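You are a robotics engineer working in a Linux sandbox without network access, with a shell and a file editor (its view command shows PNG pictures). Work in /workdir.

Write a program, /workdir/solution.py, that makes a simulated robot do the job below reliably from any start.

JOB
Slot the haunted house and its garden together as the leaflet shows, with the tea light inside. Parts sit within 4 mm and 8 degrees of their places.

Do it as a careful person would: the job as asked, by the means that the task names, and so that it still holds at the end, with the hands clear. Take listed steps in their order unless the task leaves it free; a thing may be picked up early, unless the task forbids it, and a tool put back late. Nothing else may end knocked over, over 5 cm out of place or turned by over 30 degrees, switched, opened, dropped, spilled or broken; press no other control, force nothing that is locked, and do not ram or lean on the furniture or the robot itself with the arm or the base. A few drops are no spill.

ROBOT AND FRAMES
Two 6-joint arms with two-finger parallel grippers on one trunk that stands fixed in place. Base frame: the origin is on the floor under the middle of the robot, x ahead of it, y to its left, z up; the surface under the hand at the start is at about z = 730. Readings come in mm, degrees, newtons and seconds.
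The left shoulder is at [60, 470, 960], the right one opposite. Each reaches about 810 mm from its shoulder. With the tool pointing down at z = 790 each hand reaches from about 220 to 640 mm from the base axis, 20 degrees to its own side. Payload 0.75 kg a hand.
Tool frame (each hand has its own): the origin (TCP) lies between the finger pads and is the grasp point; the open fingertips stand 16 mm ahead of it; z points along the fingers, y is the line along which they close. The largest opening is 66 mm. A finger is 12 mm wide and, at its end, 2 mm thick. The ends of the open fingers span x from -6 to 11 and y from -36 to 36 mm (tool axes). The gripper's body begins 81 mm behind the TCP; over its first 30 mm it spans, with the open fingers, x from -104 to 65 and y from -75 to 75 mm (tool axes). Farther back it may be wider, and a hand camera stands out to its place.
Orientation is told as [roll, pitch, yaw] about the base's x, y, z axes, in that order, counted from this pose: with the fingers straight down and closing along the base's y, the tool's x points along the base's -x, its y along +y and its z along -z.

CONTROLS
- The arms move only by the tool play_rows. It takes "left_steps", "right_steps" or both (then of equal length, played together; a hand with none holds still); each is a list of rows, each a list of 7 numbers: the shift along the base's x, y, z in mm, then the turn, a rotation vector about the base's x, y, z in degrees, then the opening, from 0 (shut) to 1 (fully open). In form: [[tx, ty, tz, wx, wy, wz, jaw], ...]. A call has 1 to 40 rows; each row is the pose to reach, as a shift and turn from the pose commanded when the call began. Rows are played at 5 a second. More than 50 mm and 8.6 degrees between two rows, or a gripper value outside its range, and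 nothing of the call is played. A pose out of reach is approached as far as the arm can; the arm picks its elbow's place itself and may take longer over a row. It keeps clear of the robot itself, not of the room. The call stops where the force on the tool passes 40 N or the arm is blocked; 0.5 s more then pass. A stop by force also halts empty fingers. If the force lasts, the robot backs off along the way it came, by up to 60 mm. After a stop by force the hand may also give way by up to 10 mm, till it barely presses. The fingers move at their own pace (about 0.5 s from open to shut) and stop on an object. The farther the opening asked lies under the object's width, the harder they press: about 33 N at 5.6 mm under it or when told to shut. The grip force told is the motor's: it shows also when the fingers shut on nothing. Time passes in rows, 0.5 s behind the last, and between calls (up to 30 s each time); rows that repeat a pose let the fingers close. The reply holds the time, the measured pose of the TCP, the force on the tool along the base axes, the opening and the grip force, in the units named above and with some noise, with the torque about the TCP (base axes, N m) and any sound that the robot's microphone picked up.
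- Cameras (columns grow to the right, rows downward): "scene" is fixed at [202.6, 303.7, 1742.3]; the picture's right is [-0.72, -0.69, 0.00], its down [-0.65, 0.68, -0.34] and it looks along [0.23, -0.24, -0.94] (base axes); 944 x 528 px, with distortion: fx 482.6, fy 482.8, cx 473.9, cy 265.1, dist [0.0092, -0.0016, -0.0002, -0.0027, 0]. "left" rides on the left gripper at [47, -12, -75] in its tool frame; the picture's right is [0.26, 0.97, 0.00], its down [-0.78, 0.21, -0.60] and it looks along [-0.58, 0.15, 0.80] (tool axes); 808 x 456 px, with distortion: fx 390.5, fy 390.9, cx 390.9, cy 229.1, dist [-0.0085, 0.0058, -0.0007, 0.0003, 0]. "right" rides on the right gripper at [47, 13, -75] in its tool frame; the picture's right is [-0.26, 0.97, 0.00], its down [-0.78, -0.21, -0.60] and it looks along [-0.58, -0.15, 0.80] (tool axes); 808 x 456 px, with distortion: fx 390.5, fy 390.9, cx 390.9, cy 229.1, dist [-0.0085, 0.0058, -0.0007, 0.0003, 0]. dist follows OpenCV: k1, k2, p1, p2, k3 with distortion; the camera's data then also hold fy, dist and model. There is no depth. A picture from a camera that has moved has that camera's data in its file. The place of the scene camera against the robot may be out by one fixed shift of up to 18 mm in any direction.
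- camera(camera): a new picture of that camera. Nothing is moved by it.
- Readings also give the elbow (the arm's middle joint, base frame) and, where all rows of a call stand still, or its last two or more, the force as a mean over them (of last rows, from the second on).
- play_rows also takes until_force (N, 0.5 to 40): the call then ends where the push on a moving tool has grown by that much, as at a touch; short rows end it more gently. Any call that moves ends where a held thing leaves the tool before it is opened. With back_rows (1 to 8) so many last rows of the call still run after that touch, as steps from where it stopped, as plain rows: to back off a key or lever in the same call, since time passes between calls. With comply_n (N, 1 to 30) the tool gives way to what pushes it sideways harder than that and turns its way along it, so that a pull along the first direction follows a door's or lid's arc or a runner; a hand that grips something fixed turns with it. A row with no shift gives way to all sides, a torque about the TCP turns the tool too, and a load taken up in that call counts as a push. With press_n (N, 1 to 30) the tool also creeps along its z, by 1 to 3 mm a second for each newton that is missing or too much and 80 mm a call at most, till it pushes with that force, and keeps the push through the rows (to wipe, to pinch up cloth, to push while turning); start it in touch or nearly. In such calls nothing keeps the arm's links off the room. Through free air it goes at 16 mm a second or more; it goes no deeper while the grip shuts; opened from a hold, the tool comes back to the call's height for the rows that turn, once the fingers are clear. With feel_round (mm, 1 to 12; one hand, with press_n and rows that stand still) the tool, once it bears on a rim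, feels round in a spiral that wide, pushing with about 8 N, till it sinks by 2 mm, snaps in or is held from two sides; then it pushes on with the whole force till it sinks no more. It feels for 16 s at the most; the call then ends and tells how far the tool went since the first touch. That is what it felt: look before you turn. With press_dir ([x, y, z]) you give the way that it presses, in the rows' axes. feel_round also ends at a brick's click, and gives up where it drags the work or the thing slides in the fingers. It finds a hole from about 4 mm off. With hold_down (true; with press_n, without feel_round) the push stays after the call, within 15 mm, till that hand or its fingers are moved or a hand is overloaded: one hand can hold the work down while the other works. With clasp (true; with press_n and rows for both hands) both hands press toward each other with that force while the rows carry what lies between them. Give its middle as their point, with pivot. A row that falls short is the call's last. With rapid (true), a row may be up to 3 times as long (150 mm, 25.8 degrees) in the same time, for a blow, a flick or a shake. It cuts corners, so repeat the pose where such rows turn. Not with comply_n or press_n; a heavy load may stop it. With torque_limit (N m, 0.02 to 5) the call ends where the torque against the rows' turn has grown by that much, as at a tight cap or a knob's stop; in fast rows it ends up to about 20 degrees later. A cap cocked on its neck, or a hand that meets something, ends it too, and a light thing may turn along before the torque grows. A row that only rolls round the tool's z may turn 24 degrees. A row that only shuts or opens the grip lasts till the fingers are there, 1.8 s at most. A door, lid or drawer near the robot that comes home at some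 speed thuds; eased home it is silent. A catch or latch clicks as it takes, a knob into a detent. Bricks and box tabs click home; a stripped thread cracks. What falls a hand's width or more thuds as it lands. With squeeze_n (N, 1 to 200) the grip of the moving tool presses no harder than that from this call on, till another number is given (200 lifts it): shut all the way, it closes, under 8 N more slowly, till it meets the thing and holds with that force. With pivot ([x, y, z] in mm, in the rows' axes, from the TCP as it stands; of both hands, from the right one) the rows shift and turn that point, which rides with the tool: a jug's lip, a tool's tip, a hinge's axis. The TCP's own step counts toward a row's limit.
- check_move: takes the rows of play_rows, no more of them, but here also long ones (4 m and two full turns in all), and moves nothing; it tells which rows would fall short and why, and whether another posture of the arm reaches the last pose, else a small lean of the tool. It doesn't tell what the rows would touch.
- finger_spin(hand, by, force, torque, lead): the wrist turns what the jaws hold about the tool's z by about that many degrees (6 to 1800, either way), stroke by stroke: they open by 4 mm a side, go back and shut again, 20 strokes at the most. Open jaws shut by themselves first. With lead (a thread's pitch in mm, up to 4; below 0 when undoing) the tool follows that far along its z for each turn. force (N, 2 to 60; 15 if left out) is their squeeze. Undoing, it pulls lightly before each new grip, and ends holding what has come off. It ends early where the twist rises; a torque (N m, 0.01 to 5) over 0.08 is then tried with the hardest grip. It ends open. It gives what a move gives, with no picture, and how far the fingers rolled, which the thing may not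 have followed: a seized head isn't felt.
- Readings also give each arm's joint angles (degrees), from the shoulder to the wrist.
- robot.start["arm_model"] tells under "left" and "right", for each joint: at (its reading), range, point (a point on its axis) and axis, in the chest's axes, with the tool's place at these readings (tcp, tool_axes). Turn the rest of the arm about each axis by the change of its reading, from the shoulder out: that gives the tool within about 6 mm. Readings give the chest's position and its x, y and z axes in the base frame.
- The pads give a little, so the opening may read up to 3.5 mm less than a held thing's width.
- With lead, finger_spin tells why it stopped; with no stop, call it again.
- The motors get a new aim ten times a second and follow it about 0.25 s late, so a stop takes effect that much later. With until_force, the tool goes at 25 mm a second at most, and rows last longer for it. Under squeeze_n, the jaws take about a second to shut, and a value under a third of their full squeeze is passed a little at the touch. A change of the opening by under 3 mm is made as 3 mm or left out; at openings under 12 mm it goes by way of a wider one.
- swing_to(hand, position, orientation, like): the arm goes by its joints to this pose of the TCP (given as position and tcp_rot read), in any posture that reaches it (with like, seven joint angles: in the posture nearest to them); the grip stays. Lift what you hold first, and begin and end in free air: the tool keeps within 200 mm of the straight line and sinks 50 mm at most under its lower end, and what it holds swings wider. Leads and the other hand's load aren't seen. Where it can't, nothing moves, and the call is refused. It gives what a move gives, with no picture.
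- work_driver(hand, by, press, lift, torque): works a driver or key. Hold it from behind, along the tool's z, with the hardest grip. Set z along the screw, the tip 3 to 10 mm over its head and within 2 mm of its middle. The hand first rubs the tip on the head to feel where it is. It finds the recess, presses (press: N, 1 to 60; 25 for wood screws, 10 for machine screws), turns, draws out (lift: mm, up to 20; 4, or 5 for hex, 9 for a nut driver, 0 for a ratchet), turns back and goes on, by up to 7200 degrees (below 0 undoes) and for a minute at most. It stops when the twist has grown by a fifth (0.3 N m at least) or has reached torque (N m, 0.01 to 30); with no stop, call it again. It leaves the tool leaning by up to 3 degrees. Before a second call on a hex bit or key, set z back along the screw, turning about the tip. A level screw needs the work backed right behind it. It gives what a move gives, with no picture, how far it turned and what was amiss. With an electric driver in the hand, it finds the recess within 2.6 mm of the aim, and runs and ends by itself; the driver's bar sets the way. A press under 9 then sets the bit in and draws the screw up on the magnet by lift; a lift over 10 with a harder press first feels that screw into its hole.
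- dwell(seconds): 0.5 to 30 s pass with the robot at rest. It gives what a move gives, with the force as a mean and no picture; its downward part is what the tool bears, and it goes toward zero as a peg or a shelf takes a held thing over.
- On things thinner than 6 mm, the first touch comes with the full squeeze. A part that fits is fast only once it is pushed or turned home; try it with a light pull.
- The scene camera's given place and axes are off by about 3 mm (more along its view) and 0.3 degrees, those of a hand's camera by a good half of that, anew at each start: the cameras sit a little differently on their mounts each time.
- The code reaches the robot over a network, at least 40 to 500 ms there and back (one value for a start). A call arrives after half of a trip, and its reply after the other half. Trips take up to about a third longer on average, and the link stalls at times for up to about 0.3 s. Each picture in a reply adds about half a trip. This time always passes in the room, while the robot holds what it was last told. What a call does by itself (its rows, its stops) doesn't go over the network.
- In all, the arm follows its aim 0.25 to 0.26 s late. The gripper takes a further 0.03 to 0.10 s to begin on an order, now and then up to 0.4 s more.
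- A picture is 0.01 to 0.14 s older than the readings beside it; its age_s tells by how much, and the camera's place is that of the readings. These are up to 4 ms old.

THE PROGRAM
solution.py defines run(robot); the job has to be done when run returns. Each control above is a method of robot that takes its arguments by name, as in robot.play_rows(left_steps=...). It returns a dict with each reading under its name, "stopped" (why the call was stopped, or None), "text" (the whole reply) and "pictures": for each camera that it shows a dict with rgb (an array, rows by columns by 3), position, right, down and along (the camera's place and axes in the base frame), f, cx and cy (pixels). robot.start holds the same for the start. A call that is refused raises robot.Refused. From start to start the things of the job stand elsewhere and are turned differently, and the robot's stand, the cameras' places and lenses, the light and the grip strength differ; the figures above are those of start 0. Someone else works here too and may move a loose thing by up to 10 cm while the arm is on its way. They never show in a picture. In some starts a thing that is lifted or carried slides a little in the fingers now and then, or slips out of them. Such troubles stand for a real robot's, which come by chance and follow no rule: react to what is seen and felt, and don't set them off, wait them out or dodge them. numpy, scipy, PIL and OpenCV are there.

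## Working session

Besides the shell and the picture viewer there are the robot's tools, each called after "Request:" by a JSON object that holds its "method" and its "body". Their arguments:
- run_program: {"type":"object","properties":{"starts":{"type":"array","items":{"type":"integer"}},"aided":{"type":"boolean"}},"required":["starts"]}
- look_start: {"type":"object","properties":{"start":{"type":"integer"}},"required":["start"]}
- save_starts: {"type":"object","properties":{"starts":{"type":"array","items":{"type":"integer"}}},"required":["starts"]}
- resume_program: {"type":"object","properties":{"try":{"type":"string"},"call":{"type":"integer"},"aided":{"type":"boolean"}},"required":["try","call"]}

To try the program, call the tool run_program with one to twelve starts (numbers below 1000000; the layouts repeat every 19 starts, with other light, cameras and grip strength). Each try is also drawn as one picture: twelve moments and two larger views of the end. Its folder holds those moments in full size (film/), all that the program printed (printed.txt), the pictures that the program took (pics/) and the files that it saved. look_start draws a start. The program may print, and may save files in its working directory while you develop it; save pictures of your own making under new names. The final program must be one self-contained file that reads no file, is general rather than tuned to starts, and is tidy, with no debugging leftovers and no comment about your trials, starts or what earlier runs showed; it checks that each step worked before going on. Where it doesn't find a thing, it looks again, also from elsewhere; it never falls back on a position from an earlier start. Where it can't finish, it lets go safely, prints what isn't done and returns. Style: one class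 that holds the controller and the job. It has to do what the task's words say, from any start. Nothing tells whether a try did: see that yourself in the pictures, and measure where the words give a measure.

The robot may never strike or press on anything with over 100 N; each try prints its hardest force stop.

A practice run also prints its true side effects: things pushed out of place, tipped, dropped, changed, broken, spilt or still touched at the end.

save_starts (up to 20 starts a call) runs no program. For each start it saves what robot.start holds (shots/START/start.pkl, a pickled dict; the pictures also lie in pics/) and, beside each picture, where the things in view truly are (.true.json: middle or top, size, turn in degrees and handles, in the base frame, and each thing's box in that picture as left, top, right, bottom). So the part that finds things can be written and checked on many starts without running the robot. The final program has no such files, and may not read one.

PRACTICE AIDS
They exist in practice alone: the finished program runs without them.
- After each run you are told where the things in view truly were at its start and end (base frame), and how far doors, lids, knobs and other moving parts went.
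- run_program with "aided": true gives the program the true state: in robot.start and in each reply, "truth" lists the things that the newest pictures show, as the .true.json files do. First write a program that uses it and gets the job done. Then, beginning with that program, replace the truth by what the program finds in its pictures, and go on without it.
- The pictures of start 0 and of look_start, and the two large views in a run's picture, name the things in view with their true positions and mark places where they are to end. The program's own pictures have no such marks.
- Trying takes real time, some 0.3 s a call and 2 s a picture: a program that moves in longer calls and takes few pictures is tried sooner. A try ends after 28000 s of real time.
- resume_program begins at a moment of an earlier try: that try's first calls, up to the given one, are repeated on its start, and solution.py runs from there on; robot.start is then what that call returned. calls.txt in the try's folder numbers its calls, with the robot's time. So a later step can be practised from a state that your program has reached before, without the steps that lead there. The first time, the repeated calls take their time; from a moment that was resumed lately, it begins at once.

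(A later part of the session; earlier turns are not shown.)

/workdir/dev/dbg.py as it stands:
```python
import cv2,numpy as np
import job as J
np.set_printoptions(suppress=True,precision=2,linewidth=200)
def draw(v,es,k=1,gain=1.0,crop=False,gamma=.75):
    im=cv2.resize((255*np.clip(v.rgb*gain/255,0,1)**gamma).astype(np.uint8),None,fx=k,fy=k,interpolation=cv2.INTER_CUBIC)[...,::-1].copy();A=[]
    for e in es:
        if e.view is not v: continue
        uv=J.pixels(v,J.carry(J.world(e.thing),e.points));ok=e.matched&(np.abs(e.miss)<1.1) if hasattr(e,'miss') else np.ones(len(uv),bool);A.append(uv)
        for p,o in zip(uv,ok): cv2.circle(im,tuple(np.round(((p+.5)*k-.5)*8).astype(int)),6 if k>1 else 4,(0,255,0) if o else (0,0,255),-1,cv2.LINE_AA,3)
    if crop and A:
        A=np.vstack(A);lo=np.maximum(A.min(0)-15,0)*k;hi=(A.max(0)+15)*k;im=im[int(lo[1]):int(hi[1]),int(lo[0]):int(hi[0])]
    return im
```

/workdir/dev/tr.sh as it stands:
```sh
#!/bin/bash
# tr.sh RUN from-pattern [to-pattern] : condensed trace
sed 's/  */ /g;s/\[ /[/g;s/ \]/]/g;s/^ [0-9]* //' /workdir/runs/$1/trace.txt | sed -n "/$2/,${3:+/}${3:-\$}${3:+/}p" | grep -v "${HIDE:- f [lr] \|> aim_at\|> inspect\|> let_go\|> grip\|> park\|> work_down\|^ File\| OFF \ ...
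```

```bash
cd /workdir; sed -n 145,301p src/c_shapes.py; grep -n "def rating_of" -A14 src/d_vision.py; grep -n "def agreement" -A10 src/d_vision.py
```

```text
    inside, outside = (cv2.distanceTransform(m, cv2.DIST_L2, 5) for m in (filled, 1 - filled))
    faces = [(carry(upright, corners), paint)
             for corners, paint in prism(outline, -CARD / 2, CARD / 2, colour, BOARD)]
    marks = [(carry(turn(Z, back) @ upright, level(polygon, CARD / 2)), paint, ground)
             for polygon, paint, ground in prints for back in (0, 180)]
    return Record(**vars(shape(faces, marks, sheet=(inside - outside) / 2)), colour=colour)


def pair(polygon, colour, ground):
    return [(polygon, colour, ground), (flipped(polygon), colour, ground)]


def tab(half_width, middle=0.0):
    right = [(half_width - 1.5, -TAB), (half_width, 1.5 - TAB), (half_width, 0)]
    return [(middle + u, v) for u, v in (flipped(right) + right if middle else right)]


def gable_wall(opening, frame_around, windows):
    half = tab(9, 24) + [(54, 0), (54, 46), (45.8, 46), (43.8, 44), (43.8, 30), (40.2, 30),
                         (40.2, 70), (0, 115)]
    prints = [(oval(0, 82, 9.6, 9.6), YELLOW, ANY), (opening, ANY, INK),
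              (frame_around, INK, PURPLE)]
    return card(half, PURPLE, prints + windows, [opening])


def slit(depth):
    return [(0, depth), (1.8, depth), (1.8, 2), (3.8, 0)]


def cards():
    picket = [(8.6, 24), (0, 33)]
    gaps = [mark for u in (8.6, 25.8) for v, half in ((2.4, 2.3), (12.35, 3.35))
            for mark in pair(rectangle(u, v, 2.2, half), INK, WHITE)]
    boughs = [(19.5, 0), (10.5, 10.3), (9.7, 38), (26, 44.5), (38, 61), (20, 54), (30.5, 72),
              (31.5, 91), (13, 66), (14.7, 86), (8, 102)]
    grin = [(0, 6.4), (7.2, 7.4), (13.2, 14.3), (7, 11.9), (5, 13.8), (2.7, 11.3)]
    return {
        "door wall": gable_wall(mirrored([(10, 0), (10, 26), (0, 36)]),
                                mirrored([(12.4, 0), (12.4, 27), (0, 39.3)]),
                                pair(rectangle(24, 50, 7, 9), YELLOW, ANY)),
        "window wall": gable_wall(rectangle(0, 34, 13, 13), rectangle(0, 34, 15.5, 15.5), []),
        "side wall": card([(30.2, 0), (32.2, 2), (32.2, 30), (35.8, 30), (35.8, 2), (37.8, 0),
                           (47, 0), (47, 63)], PURPLE,
                          pair(rectangle(14, 36, 7.2, 10.3), YELLOW, ANY)),
        "bat": card(tab(5.5) + [(8.5, 0), (6, 10), (14, 14), (21, 11), (28.7, 15.8), (24, 30),
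                              (7, 22), (5, 33), (0, 28)], VIOLET),
        "black tree": card(tab(14) + boughs + [(u, 102 - v) for u, v in slit(54)[::-1]], BLACK),
        "brown tree": card(slit(48) + boughs, BROWN),
        "gravestone": card(tab(10) + [(16, 0)] + arc(0, 27, 16, 16, 0, 90, 7), GREY,
                           [(rectangle(0, v, half, 0.7), INK, GREY)
                            for v, half in ((11.3, 10), (15.7, 8), (20.1, 10))]),
        "pumpkin": card(tab(7) + arc(0, 15, 23, 18.4, -54, 82, 11) + [(2.5, 41)], ORANGE,
                        pair([(2.7, 19), (12, 19), (7.5, 25.8)], INK, ORANGE)
                        + [(mirrored(grin), INK, ORANGE)]),
        "ghost": card(tab(12.5) + [(19, 0), (15, 25), (22, 34.3), (14, 35.3)]
                      + arc(0, 44, 14, 14, 0, 90, 7), WHITE,
                      pair(oval(5, 46.2, 2.35, 3.45, 10), INK, WHITE)
                      + [(oval(0, 36.3, 2.9, 4, 10), INK, WHITE)]),
        "fence": card(tab(25) + [(43, 0)] + [(u + step, v) for step in (34.4, 17.2, 0)
                                             for u, v in picket], WHITE, gaps),
    }


def slab(half_u, half_v, colour, rim_colour, prints=()):
    faces = prism(rectangle(0, 0, half_u, half_v), -SLAB, 0, colour, rim_colour)
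    return shape(faces, prints, [corners_of(faces)])


def garden():
    """The base: x along it, y from its fences to its house, z up from its top."""
    slots = [(u, v, 9.5) for u in (-39, 9) for v in (4, 72)] + [
        (98, 52, 14.5), (-118, -38, 13), (-62, -38, 7.5), (56, -38, 10.5), (116, -38, 10.5),
        (-95, -82, 25.5), (84, -82, 25.5)]
    prints = [(rectangle(-15, 38, 42, 34), EARTH, GREEN), (oval(-15, 38, 18.8, 18.8), ANY, EARTH),
              (rectangle(-116, 50, 20.25, 20.25), RIM, GREEN),
              (rectangle(-116, 50, 18.5, 18.5), (80, 68, 55), RIM)]
    for u, v, half in slots:
        prints += [(rectangle(u, v, half, 1.8), SLOT, RIM),
                   (rectangle(u, v, half + 1.7, 3.55), RIM, GREEN)]
    prints += [(oval(-19 + 8 * (k % 2), -10 - 16 * k, 15, 6.5), STONE, GREEN) for k in range(6)]
    return slab(150, 100, GREEN, ANY, [(level(p, 0), a, b) for p, a, b in prints])


def tea_light():
    body = prism(oval(0, 0, 18, 18, 24), 0, 16.5, WHITE, ANY)
    flame = prism(oval(0, 0, 3.5, 3.5, 6), 16.5, 35, ANY, ANY)
    return shape(body + flame, blocks=[corners_of(body), corners_of(flame)])


def roof():
    """x across the ridge, z up from the eaves."""
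    section = [(51.9, 0), (54.1, 2.3), (0, 64.3), (0, 59.5)]
    panel = [(carry(turn(X, 90), corners), colour)
             for corners, colour in prism(section, -47.8, 47.8, BOARD, SLATE)]
    del panel[4]
    other = [(carry(turn(Z, 180), corners), colour) for corners, colour in panel]
    chimney = prism(rectangle(0, 0, 10, 10), 53, 84.4, BRICK, BRICK)
    return shape(panel + other + chimney, [(level(rectangle(0, 0, 6, 1.8), 84.4), SLOT, BRICK)],
                 [corners_of(piece) for piece in (panel, other, chimney)])


def tower():
    faces = prism(rectangle(0, 0, 18, 18), 0, 114, WHITE, ASH)
    faces[1] = faces[1][0], ANY
    windows = [(carry(turn(Z, yaw) @ turn(X, 90), level(pane, 18)), YELLOW, ANY)
               for pane in (rectangle(0, 47.2, 4, 6.9), rectangle(0, 87.7, 4.9, 9))
               for yaw in range(0, 360, 90)]
    socket = level(rectangle(0, 0, 15, 15), 114), ANY, WHITE
    return shape(faces, windows + [socket], [corners_of(faces)])


def cap():
    """z up from its seat on the tower."""
    plate = prism(rectangle(0, 0, 21.6, 21.6), 0, 13, SLATE, SLATE)
    spire = [(np.array([a, b, (0, 0, 64)]), ORANGE)
             for a, b in sides_of(level(rectangle(0, 0, 19.8, 19.8), 13))]
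    plug = prism(rectangle(0, 0, 14.5, 14.5), -9, 0, ANY, ANY)
    return shape(plate + spire + plug, blocks=[corners_of(piece) for piece in (plate, spire, plug)])


def leaflet():
    """It leans back along x from its lower edge."""
    page = carry(turn(Y, 30), [(0, 210, 0), (0, -210, 0), (0, -210, 297), (0, 210, 297)])
    return shape([(page, WHITE)], blocks=[np.vstack([page, page * (1, 1, 0)])])


def box(low, high):
    return np.array(list(itertools.product(*zip(low, high))), float)


def bulk(blocks, pitches):
    """The model of a piece of the robot: convex blocks, and padded points all over them."""
    clouds = [thinned(np.vstack([face_points(block[corners], pitch)
                                 for corners in ConvexHull(block).simplices]), pitch)
              for block, pitch in zip(blocks, pitches)]
    cloud = np.vstack(clouds)
    padding = np.repeat(0.25 * np.array(pitches), [len(points) for points in clouds])
    return Record(blocks=[hull_planes(block) for block in blocks], sheet=None,
                  **extent(cloud), **bunched(cloud, padding))


@functools.cache
def gripper(opening):
    sections = [(16, -4, 9, 2), (0, -8, 12, 8), (-22, -18, 19, 17), (-36, -25, 25, 22),
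                (-50, -30, 28, 24), (-78, -25, 22, 26)]
    finger = np.array([(x, opening / 2 + y, z) for z, low, high, thick in sections
                       for x in (low, high) for y in (0, thick)])
    fingers = [piece * (1, sign, 1) for piece in (finger[:8], finger[4:]) for sign in (1, -1)]
    rail, camera = box((-25, -76, -102), (21, 76, -78)), box((35, -24, -96), (65, 24, -70))
    bracket = [box((-126, -23, -150), (-80, 23, -100)), box((-80, -16, -150), (-30, 16, -115))]
    wrist = [box((-32, -26, -150), (32, 26, -100)), box((-32, -36, -232), (32, 36, -150))]
    return bulk([*fingers, rail, camera, *bracket, *wrist], (3, 3, 4, 4, 5, 8, 10, 12, 12, 16))


FOREARM_BULK = bulk([box((-38, -42, -40), (38, 42, FOREARM))], (25,))


238:def rating_of(result, thing):
239-    """From 0 to 1: how surely a fit of one thing has found it, and pinned it both ways."""
240-    count, share = agreement(result, thing)
241-    flat = world(thing)[:2, :3]
242-    pinned = np.linalg.eigvalsh(flat @ result.information[:3, :3] @ flat.T).min()
243-    return share * min(1, count / max(45, thing.shape.radius), pinned / 10)
244-
245-
246-def foreseen_doubt(view, targets, things, free):
247-    """How unsure the first free frame would be after a fit to a view, in mm."""
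248-    information = np.diag(np.concatenate([doubt for _, doubt in free]).astype(float) ** -2)
249-    for thing in targets:
250-        edges = expected_edges(view, thing, things)
251-        if len(edges.spots):
252-            edges.found = edges.spots
230:def agreement(result, thing, view=None):
231-    """How many of the expected edge points of a thing, or of all, a fit found, and their share."""
232-    hits = [edges.matched & (np.abs(edges.miss) < 1.1) for edges in result.edges
233-            if (thing is None or edges.thing is thing) and (view is None or edges.view is view)]
234-    count = sum(int(hit.sum()) for hit in hits)
235-    return count, count / max(1, sum(map(len, hits)))
236-
237-
238-def rating_of(result, thing):
239-    """From 0 to 1: how surely a fit of one thing has found it, and pinned it both ways."""
240-    count, share = agreement(result, thing)
```

```bash
cd /workdir; cat dev/hook.py; dev/tr.sh 024_start65 "TASK 3" "TASK 4" | grep -a " at \|PLAN\|grip [lr]\|M[0-9]\|At the" | cut -c1-170 | head -70
```

```text
"""Development wrapper: logs, overlays, snapshots."""
import os
os.environ.setdefault('OMP_NUM_THREADS','1');os.environ.setdefault('OPENBLAS_NUM_THREADS','1')
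import sys,time,pickle,functools,traceback,cv2,numpy as np
cv2.setNumThreads(1)
import job as J
from dbg import draw
LOG=None;T0=time.time();STATE=dict(calls=0,clock=0,pic=0,n=0,depth=0)
def log(*a):
    global LOG
    LOG=LOG or open('trace.txt','w')
    print('%6.0f c%d'%(STATE['clock'],STATE['calls']),' '*STATE['depth'],*a,file=LOG,flush=True)
J.log=log
class Tap:
    def __init__(s,r): s.r=r;s.start=r.start;s.Refused=r.Refused
    def __getattr__(s,n):
        f=getattr(s.r,n)
        def g(**k):
            STATE['calls']+=1
            try:o=f(**k)
            except s.r.Refused as e: log('REFUSED',n,e);raise
            STATE['clock']=o.get('clock',STATE['clock']);STATE['last']=o if n!='camera' else STATE.get('last')
            odd={k:v for k,v in o.items() if v and not k.startswith(('left_','right_','chest','text','truth','stops so far','clock','pictures','left joints','right joints'))}
            if odd: log('ODD',n,str(odd)[:160])
            if n=='camera' and STATE.get('sought'):
                tr=[(t['name'],t['centre'],t.get('yaw'),t.get('tilt')) for t in o.get('truth',[]) if any(w in t['name'] for w in STATE['sought'].split()[:1])]
                if tr!=STATE.get('tr') and tr: log('TRUTH',tr);STATE['tr']=tr
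            return o
        return g
def wrap(name,after=None,enter=False):
    f=getattr(J.HouseBuilder,name,None)
    if f is None: return
    @functools.wraps(f)
    def g(s,*a,**k):
        if enter: log('>',name,*[getattr(x,'side',None) or getattr(x,'name','') for x in a if isinstance(x,J.Record)]);STATE['depth']+=1
        try: r=f(s,*a,**k)
        except RuntimeError as e:
            if enter and not getattr(e,'told',0): log('!',name,e);e.told=1
            raise
        except Exception as e:
            if not getattr(e,'told',0): log('!BUG',traceback.format_exc());e.told=1
            raise
        finally:
            if enter: STATE['depth']-=1
        if after: after(s,r,*a,**k)
        return r
    setattr(J.HouseBuilder,name,g)
def after_look(s,v,arm):
    STATE['pic']+=1;v.n=STATE['pic'];v.call=STATE['calls']
    if KEEP or STATE.get('sought'): pickle.dump((dict(vars(v),rgb=v.rgb.astype(np.float16),tones=None),[(t.name,J.world(t)) for t in s.things]),open('view%03d.pkl'%v.n,'wb'))
_fit=J.fit
def fit(*a,**k):
    r=_fit(*a,**k);STATE['fit']=r;r.moved=[(n.name,n.local) for n,_ in a[3]]
    if STATE.get('measuring'): r.images=[draw(v,r.edges,1) for v in a[0]]
    return r
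J.fit=fit
_measure=J.HouseBuilder.measure
def measure(s,views,needed,around=(),*a,**k):
    targets=list({id(t):t for x in (*needed,*around) for t in(x,J.root_of(x)) if hasattr(t,'shape')}.values())
    before=[J.world(t) for t in targets];STATE['measuring']=True
    try: r=_measure(s,views,needed,around,*a,**k)
    finally: STATE['measuring']=False
    f=STATE['fit'];STATE['n']+=1;os.makedirs('ov',exist_ok=True);cv2.imwrite('ov/%03d.jpg'%STATE['n'],np.hstack(f.images))
    log('M%d'%STATE['n'],'ok' if r else 'BAD',[v.n for v in views],'%d/%.2f'%J.agreement(f,None),*['| %s %s %s'%(t.name,' '.join('%d/%.2f'%J.agreement(f,t,v) for v in views),J.step_of(J.inverse(b)@J.world(t)).round(1)) for t,b in zip(targets,before)])
    return r
J.HouseBuilder.measure=measure
wrap('look',after_look)
wrap('recognise',lambda s,r,t,views,*a,**k: r>.25 and log('R',t.name,[v.n for v in views],'%.2f'%r,J.step_of(J.world(t)).round(1)))
def after_follow(s,r,arm,path,*a,**k):
    o=STATE['last'];log('f',arm.side[0],len(path),'miss',(J.world(arm.hand)[:3,3]-J.tool_pose(arm.side,path[-1])[:3,3]).round(1),(arm.joints-path[-1]).round(2),'q',arm.joints.round().astype(int),'F',o[arm.side+'_force'],'w',arm.width)
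wrap('follow',after_follow)
wrap('carry_through',lambda s,r,arm,goal,poses: log('at',J.step_of(J.inverse(goal)@J.world(arm.held)).round(1),'aim',J.step_of(poses[-1]).round(1)))
for n in 'true_up nest work_down get_ready place_base find_base calibrate survey read_rack park aim_at advance lift seat hand_over set_part let_go seek keep_track find_in_hand check_work inspect grip drag recover put_down'.split(): wrap(n,enter=True)
def after_plan(s,r,part,task):
    g=r.start.style.grasps[r.index];st=r.start.style
    log('PLAN',part.name,r.start.arm.side,r.way,'%.1f'%r.cost,'pinch %d'%st.width if st.pinch else '','tcp %s dir %s'%(g[:3,3].round(),g[:3,2].round(2)))
wrap('plan',after_plan)
wrap('offset_from',lambda s,r,*a,**k: log('OFF',a[0].name,r.round(2)))
wrap('watch',lambda s,r,arm,*a,**k: log('grip',arm.side,J.step_of(J.inverse(J.PADS)@arm.grip.local).round(2)))
KEEP=False
def snapshot(b,tag):
    d={k:v for k,v in vars(b).items() if k not in('robot','kinds','get_ready')};os.makedirs('snap',exist_ok=True)
    kept=[(t,t.kind,t.shape) for t in b.things]
    for t,_,_ in kept: t.kind=t.shape=None
    pickle.dump((d,{k:STATE[k] for k in('calls','pic','n')}),open('snap/%s_c%d.pkl'%(tag,STATE['calls']),'wb'))
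    for t,t.kind,t.shape in kept: pass
def restore(robot,path):
    d,st=pickle.load(open(path,'rb'));b=J.HouseBuilder.__new__(J.HouseBuilder);vars(b).update(d);b.robot=Tap(robot);STATE.update(st)
    b.kinds=J.kinds();STATE['clock']=getattr(robot,'start',None) and robot.start.get('clock',0) or 0
    for t in b.things:
        t.kind=b.kinds[t.name];t.shape=t.kind.shape;t.home=getattr(t,'home',J.world(t))
    return b
def listing(b):
    for t in b.things: log('T',t.name,J.step_of(J.world(t)).round(1))

class Enough(BaseException): pass
MAXFAIL=4
def before(name,act):
    f=getattr(J.HouseBuilder,name)
    def g(s,*a,**k): act(s,*a,**k);return f(s,*a,**k)
    setattr(J.HouseBuilder,name,g)
def b_set(s,task): STATE['fails']=0;snapshot(s,'t%02d'%task.number);log('TASK',task.number,task.name,'cpu %.0f'%time.process_time())
def b_rec(s,task):
    STATE['fails']=STATE.get('fails',0)+1;snapshot(s,'r%02d'%task.number)
    if STATE['fails']>=MAXFAIL: raise Enough('too many mishaps')
before('set_part',b_set);before('recover',b_rec);before('survey',lambda s:snapshot(s,'cal'));before('assemble',listing);before('check_work',lambda s:snapshot(s,'chk'))
def after_fp(s,r,arm,goal):
    if r is None:
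        obs=s.obstacles(arm.held)+s.bodies(arm.other);ends=np.array([arm.joints,goal])
        log('NOPATH',arm.side,arm.joints.round(),goal.round(),[(o.name,g.round(1)) for o in obs for g in [s.clearance(arm,ends,[o],25)] if g.min()<20])
        STATE['np']=STATE.get('np',0)+1;s.np_goal=(arm.side,goal);snapshot(s,'np%d'%STATE['np'])
wrap('find_path',after_fp)
before('travel',lambda s,arm,*goals:[log('UNREACH',arm.side,g.round(),J.joint_room(g).round()) for g in goals if not J.joint_room(g)>-4])

DROP=0;RNG=np.random.default_rng()
_follow=J.HouseBuilder.follow
def follow(s,arm,path,touching=False):
    part=arm.held
    if DROP and part and not touching and len(path)>9 and not getattr(part,'tossed',0) and arm.other.held is not part:
        part.tossed=1
        if RNG.random()<DROP:
            k=RNG.integers(3,len(path)-3);_follow(s,arm,path[:k]);log('DROP',part.name,k,len(path),J.step_of(J.world(part)).round())
            arm.opening=min(66,round(arm.width)+8);_follow(s,arm,path[k:k+2]);arm.opening=0;s.send(arm,[arm.command]);raise RuntimeError('staged drop')
    return _follow(s,arm,path,touching)
J.HouseBuilder.follow=follow
_seek=J.HouseBuilder.seek
def seek(s,thing,reach):
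    STATE['sought']=thing.name;STATE['tr']=None;snapshot(s,'seek')
    try: r=_seek(s,thing,reach if not DROP else 150)
    finally: STATE['sought']=None
    log('SEEK',thing.name,r,J.step_of(J.world(thing)).round(1),'normal',J.world(thing)[2,:3].round(2));return r
J.HouseBuilder.seek=seek
_set=J.HouseBuilder.set_part
NEEDS={3:(1,2),4:(1,2),5:(1,2),6:(5,),8:(7,),10:(9,)}
def set_part(s,task):
    if not DROP: return _set(s,task)
    if any(n not in s.set_parts for n in NEEDS.get(task.number,())): return log('SKIP',task.name)
    try: _set(s,task)
    except (Enough,RuntimeError) as e:
        log('GAVEUP',task.name,e);print('GAVEUP',task.name)
        for a in s.arms:
            if a.held:
                try: s.put_down(a)
                except Exception as e: raise Enough('put_down %s'%e)
    if task.number==16 and len(s.set_parts)<17: raise Enough('end')
J.HouseBuilder.set_part=set_part
c179 M42 ok [68] 417/0.96 | side wall 197/0.94 [0.1 1.1 2. 0.4 -0.5 0.5] | rack 119/0.98 [-0.1 -0.3 1.9 -0.3 0.8 0.5]
c179 PLAN side wall left straight 10.0 tcp [48. 0. 63.] dir [-0.26 0. -0.97]
c182 M43 ok [69] 208/0.97 | side wall 44/1.00 [-0. -0.3 -0.9 -0.1 0. 0.1] | rack 79/0.96 [0.4 0.1 -0.8 -0.1 -0.1 -0.3]
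c186 M44 ok [70] 145/0.96 | rack 59/1.00 [-0.5 0.3 -0. -0. -0. -0.]
c190 M45 ok [71, 72] 1509/0.88 | side wall 53/0.98 241/0.94 [1.5 0.5 2.6 0.7 0.2 -0.2] | base 306/0.90 347/0.90 [-3.6 -0.2 -0.1 -0.1 0.1 -0.4]
c191 at [-0.9 -0.3 66.8 -0.2 0. 0.1] aim [0. 0. 66. 0. 0. 0.]
c192 at [2.5 -1.4 50.3 0.1 -0.3 0.2] aim [0. 0. 52.8 0. 0. 0.]
c193 at [0. 0.9 36. -0. -0. 0.2] aim [0. 0. 36.3 0. 0. 0.]
c194 at [0.1 -0.8 21. 0.1 0.1 0.1] aim [0. 0. 22. 0. 0. 0.]
c195 at [-1.4 -1.6 14.8 -0.3 0.2 -0.] aim [0. 0. 7. 0. 0. 0.]
c197 M46 ok [73, 74] 1204/0.87 | side wall 36/0.97 147/0.83 [0.6 0.9 -1.3 0.7 -1.3 -0.3] | base 153/0.79 335/0.91 [-0.1 0.3 0.2 -0.1 -0. -0.]
c198 at [-5.7 -1.3 13.6 -0.8 1.2 -0.3] aim [0. 0. -0.8 0. 0. 0.]
c200 M47 ok [75, 76] 992/0.71 | side wall 27/1.00 131/0.81 [5. 1.1 -2.6 1.1 -4.8 -0.2] | base 167/0.74 341/0.90 [-0.1 -0.1 -0. 0.3 -0.1 -0.]
c201 at [-5.5 -1.7 13.4 -0.6 1.2 0.1] aim [0. 0. -2.5 0. 0. 0.]
c203 M48 ok [77, 78] 1006/0.72 | side wall 25/1.00 133/0.81 [4.4 1.4 -2.6 1.1 -4.9 -0.8] | base 189/0.86 343/0.91 [-0.2 0.1 -0.1 -0. 0. -0.]
c204 at [-6. -2. 13.2 -0.8 1.1 0.] aim [0. 0. -2.5 0. 0. 0.]
c206 M49 ok [79, 80] 982/0.64 | side wall 25/1.00 136/0.82 [5. 1.5 -3.2 1.3 -5.5 -0.4] | base 160/0.59 336/0.85 [-0.2 0.2 -0.1 -0.2 0.1 0.]
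c207 at [-2.8 -0.8 5. -0. 0.4 -0.2] aim [0. 0. -2.5 0. 0. 0.]
c209 M50 ok [81, 82] 1127/0.77 | side wall 25/1.00 157/0.85 [1.8 -0.4 5.6 -0.3 -1.2 0.3] | base 113/0.75 356/0.92 [-0.3 0.7 -0.5 0.6 0.3 -0.1]
c210 at [2. 0.1 59. 0. -0.2 0.1] aim [0. 0. 66. 0. 0. 0.]
c211 at [-0.1 0.7 45.4 0. -0.1 -0.2] aim [0. 0. 45. 0. 0. 0.]
c212 at [-0.3 1.3 31.9 -0.1 -0.1 -0.2] aim [0. 0. 31.4 0. 0. 0.]
c213 at [-2.1 -0.6 20.7 -0. 0.5 0.5] aim [0. 0. 17.9 0. 0. 0.]
c214 at [-6. -3.9 18.8 -0.4 1.3 0.8] aim [0. 0. 6.7 0. 0. 0.]
c216 M51 ok [83, 84] 732/0.49 | side wall 24/1.00 179/0.89 [1. -1.1 -0.5 -0.4 -2.3 1.1] | base 137/0.83 278/0.78 [-0.2 -0.7 0.4 -0.2 -0.3 0.]
c222 M52 ok [85] 203/0.78 | side wall 203/0.78 [0.3 -4.9 1.8 -3.5 -0.4 1.1]
c224 M53 ok [86] 966/0.67 | base 869/0.89 [-0.2 0.3 -0.3 -0.4 0.1 -0.]
c224 PLAN side wall left handover 21.9 tcp [49. 2. 47.] dir [-0.58 -0.01 -0.82]
c228 M54 ok [87] 224/0.83 | side wall 224/0.83 [0.5 1.3 -1.1 0.1 -0.1 0.1]
c231 M55 ok [88] 97/0.66 | side wall 97/0.66 [-0.3 -0.5 1.2 -0.1 0. 0.1]
c236 PLAN side wall right straight 9.8 tcp [12. -0. 68.] dir [0.42 0. -0.91]
c242 M56 ok [89, 90] 1296/0.67 | side wall 81/0.81 209/0.91 [0.2 0.2 0.7 0.6 0.1 0.5] | base 331/0.98 630/0.82 [-1.8 -2.2 1.4 0.2 0.2 0.3]
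c243 at [2.7 -2.1 71.1 -0.8 -0.7 0.] aim [0. 0. 66. 0. 0. 0.]
c244 at [-0.6 1.2 54.8 0. 0.1 0.] aim [0. 0. 56.9 0. 0. 0.]
c245 at [0.2 -1.2 42.3 -0.4 -0.1 -0.] aim [0. 0. 40.8 0. 0. 0.]
c246 at [1.3 -0. 30. -0. -0.4 -0.2] aim [0. 0. 28.3 0. 0. 0.]
c247 at [0.3 -0.9 18.3 -0.4 -0.2 -0.1] aim [0. 0. 16. 0. 0. 0.]
c248 at [0.1 -1.4 4.3 -0.2 -0.1 0.] aim [0. 0. 4.3 0. 0. 0.]
c249 at [1.7 -0.5 -1.1 -0.5 -0.3 0.3] aim [0. 0. -2.5 0. 0. 0.]
c251 M57 ok [91, 92] 875/0.63 | side wall 32/0.74 101/0.81 [0.1 -0.1 0.2 -0.1 -0. 0.1] | base 145/1.00 550/0.78 [1.2 1.7 -0.5 0. -0.3 -0.1]
c252 at [0.9 -3.2 73.1 -0.9 -0.8 0.1] aim [0. 0. 66. 0. 0. 0.]
c253 at [-0.2 -0.1 59.6 -0.2 -0.3 0.3] aim [0. 0. 58.9 0. 0. 0.]
c254 at [0.8 0. 46.4 0.1 -0.3 0.2] aim [0. 0. 45.6 0. 0. 0.]
c255 at [0.7 -0.3 34.5 -0.2 -0.4 -0.1] aim [0. 0. 32.4 0. 0. 0.]
c256 at [0.6 -0.1 19.9 -0.2 -0.3 0.1] aim [0. 0. 20.5 0. 0. 0.]
c257 at [0.7 -1.3 7. -0.4 -0.4 -0.2] aim [0. 0. 5.9 0. 0. 0.]
c258 at [4.6 -1.1 4.4 -0.8 -0.9 0.5] aim [0. 0. -2.5 0. 0. 0.]
c260 M58 ok [93, 94] 924/0.63 | side wall 59/0.87 120/0.77 [-0.6 -0.4 -3.2 -0.3 0. 0.4] | base 145/0.94 553/0.81 [-0.2 0.3 -0.1 -0.1 0.1 0.1]
c261 at [2.2 -1.8 72. -0.7 -0.6 0.] aim [0. 0. 66. 0. 0. 0.]
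c262 at [1.1 -0.4 59.6 -0.5 -0.2 -0.1] aim [0. 0. 57.8 0. 0. 0.]
c263 at [0.6 -1.7 48.7 -0.6 -0.5 -0.] aim [0. 0. 45.6 0. 0. 0.]
c264 at [3.1 -1.2 37.4 -0.7 -0.6 0.] aim [0. 0. 34.7 0. 0. 0.]
c265 at [1.8 -0.9 23.5 -0.5 -0.3 0.1] aim [0. 0. 23.4 0. 0. 0.]
c266 at [2.8 -2. 13.5 -0.7 -0.5 -0.] aim [0. 0. 9.5 0. 0. 0.]
c267 at [2.4 -0.8 0.7 -0.5 -0.4 0.1] aim [0. 0. -0.5 0. 0. 0.]
c268 at [1.4 -1.8 0.3 -0.4 -0.3 0.1] aim [0. 0. -2.5 0. 0. 0.]
c270 M59 ok [95, 96] 905/0.65 | side wall 42/0.79 113/0.87 [0.1 0.6 0.1 0.4 -0.1 -0.2] | base 146/1.00 551/0.82 [0.3 -0.5 0.1 0. -0.1 -0.1]
c274 M60 BAD [97] 706/0.53 | side wall 33/0.19 [0. 0. -0. 0. -0. -0.] | base 619/0.80 [0. 0. 0. -0. 0. 0.]
c277 M61 BAD [98] 442/0.42 | side wall 22/0.14 [0. 0. -0. 0. -0. -0.] | base 380/0.82 [0. 0. 0. -0. 0. 0.]
c279 M62 BAD [99] 525/0.48 | side wall 33/0.22 [0. 0. -0. 0. -0. -0.] | base 449/0.90 [0. 0. 0. -0. 0. 0.]
c281 M63 ok [100] 921/0.64 | base 830/0.87 [1.3 0.9 -0.8 -0.4 -0.1 0.]
c285 M64 BAD [101] 537/0.46 | side wall 33/0.19 [0. 0. 0. -0. 0. 0.] | base 448/0.79 [-0. 0. -0. -0. -0. -0.]
c287 M65 BAD [102] 485/0.46 | side wall 17/0.10 [0. 0. 0. -0. 0. 0.] | base 434/0.76 [-0. 0. -0. -0. -0. -0.]
c289 M66 ok [103] 743/0.58 | base 495/0.77 [-1.1 -1. 0.7 0.3 0.2 0.] | rack 146/0.93 [2.1 -1. 1.7 -0.3 0.1 0.3] | rack 0/0.00 [0. 0. 0. -0. -0. 0.]
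c293 M67 ok [104] 795/0.69 | side wall 205/1.00 [-0.8 -1.1 -0.7 -0.6 0.1 0.2] | base 556/0.98 [0.8 1. -0.8 -0.3 0.1 0.]
c295 M68 ok [105] 692/0.67 | side wall 202/0.98 [-0.3 -0.4 0.2 0.1 0.1 -0.1] | base 462/0.98 [-0.1 0.2 -0.3 -0. 0.1 0.1]
c295 PLAN side wall right handover 31.1 pinch 63 tcp [54. -17. 32.] dir [-0.5 0.87 -0.]
c295 PLAN side wall right handover 30.1 pinch 63 tcp [55. -16. 32.] dir [-0.71 0.71 0.]
c295 PLAN side wall right handover 30.1 pinch 63 tcp [55. -16. 32.] dir [-0.71 0.71 0.]
c295 PLAN side wall right handover 30.1 pinch 63 tcp [55. -16. 32.] dir [-0.71 0.71 0.]
```

```bash
cd /workdir; cat > /tmp/e1.py <<'E'
import sys; sys.path.insert(0,'/workdir/dev'); from ed import *
H,Gj,Es='h_job.py','g_job.py','e_space.py'
print(open('/workdir/dev/ed.py').read())
E
python3 /tmp/e1.py; cat dev/build.py; cat src/a_geom.py | sed -n 1,121p
```

```text
import re,sys
def sub(f,a,b,n=1):
    p='/workdir/src/'+f;s=open(p).read();assert s.count(a)>=1,(f,a[:70]);assert n==0 or s.count(a)==n,(f,s.count(a),a[:70]);open(p,'w').write(s.replace(a,b))
def fn(f,name,new):
    """replace def `name` (top-level or method) by new text"""
    p='/workdir/src/'+f;s=open(p).read();m=re.search(r'^( *)def '+name+r'\(',s,re.M);assert m,(f,name)
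    ind=len(m.group(1));e=re.search(r'\n\n+(?= {0,%d}\S)'%ind,s[m.end():]);end=m.end()+e.start() if e else len(s.rstrip())
    new=new.strip('\n')
    rest=s[end:] if new else s[end:].lstrip('\n')
    open(p,'w').write(s[:m.start()]+new+rest)

import glob,sys
def source(): return ''.join(open(f).read() for f in sorted(glob.glob('/workdir/src/[a-z]_*.py')))
if __name__=='__main__':
    open(sys.argv[1] if len(sys.argv)>1 else '/workdir/dev/job.py','w').write(source().rstrip()+'\n')
"""Slots a card haunted house and its garden together, as its leaflet shows.

Lengths are in mm and angles in degrees. Every thing, hand and camera is a
frame in one tree. Edge models of the things are fitted to the pictures of the
hand cameras, which places the things and calibrates the arms. One hand sets a
part while the other watches; a part that no single arm can both fetch and set
changes hands on its way.
"""
import functools
import itertools
from types import SimpleNamespace as Record

import cv2
import numpy as np
from scipy.optimize import least_squares
from scipy.spatial import ConvexHull
from scipy.spatial.transform import Rotation

# ------------------------------------------------------------------ geometry

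X, Y, Z = np.eye(3)


def length(vectors):
    return np.linalg.norm(vectors, axis=-1)


def unit(vectors):
    return np.asarray(vectors, float) / length(vectors)[..., None]


def shift(offset):
    """The pose, or poses, for a shift."""
    pose = np.tile(np.eye(4), np.shape(offset)[:-1] + (1, 1))
    pose[..., :3, 3] = offset
    return pose


def turn(axis, degrees):
    """The pose, or poses, for a turn about a unit axis."""
    x, y, z = axis
    cross = np.array([[0, -z, y, 0], [z, 0, -x, 0], [-y, x, 0, 0], [0, 0, 0, 0]])
    angle = np.radians(degrees)[..., None, None]
    return np.eye(4) + np.sin(angle) * cross + (1 - np.cos(angle)) * (cross @ cross)


def moved(step):
    """The pose for a shift and a rotation vector."""
    pose = shift(step[:3])
    pose[:3, :3] = cv2.Rodrigues(np.radians(np.asarray(step[3:], float)))[0]
    return pose


def step_of(pose):
    """The shift and the rotation vector of a pose, or of poses."""
    spin = Rotation.from_matrix(pose[..., :3, :3]).as_rotvec(degrees=True)
    return np.concatenate([pose[..., :3, 3], spin], axis=-1)


inverse = np.linalg.inv


def carry(pose, points):
    """Points of a frame, or of frames, in the parent frame."""
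    turned = np.asarray(points, float) @ np.swapaxes(pose[..., :3, :3], -1, -2)
    return turned + (pose[:3, 3] if pose.ndim == 2 else pose[..., None, :3, 3])


def from_axes(x, y, z, origin=(0, 0, 0)):
    left, _, right = np.linalg.svd(np.array([x, y, z], float).T)
    pose = shift(origin)
    pose[:3, :3] = left @ right
    return pose


def about(point, pose):
    """The same turn, made about a point."""
    return shift(point) @ pose @ shift(-np.asarray(point, float))


def between(start, end, shares):
    """Poses on the straight way from one pose to another."""
    step = step_of(inverse(start) @ end)
    return np.array([start @ moved(step * share) for share in shares])


def grid(*axes):
    return np.stack(np.meshgrid(*axes, indexing="ij"), axis=-1).reshape(-1, len(axes))


def heading(vectors):
    return np.degrees(np.arctan2(vectors[..., 1], vectors[..., 0]))


def angle_between(a, b):
    return np.degrees(np.arccos(np.clip((unit(a) * unit(b)).sum(-1), -1, 1)))


def frame(name, parent=None, local=np.eye(4), **details):
    return Record(identity=object(), name=name, parent=parent, local=local, **details)


def world(node):
    return node.local if node.parent is None else world(node.parent) @ node.local


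def root_of(node):
    return node if node.parent is None else root_of(node.parent)


def rides_on(node, other):
    return node is not None and (node is other or rides_on(node.parent, other))


def attach(node, parent):
    """Hangs a frame under another one, or under none, without moving it."""
    pose = world(node)
    node.parent = parent
    node.local = pose if parent is None else inverse(world(parent)) @ pose
```

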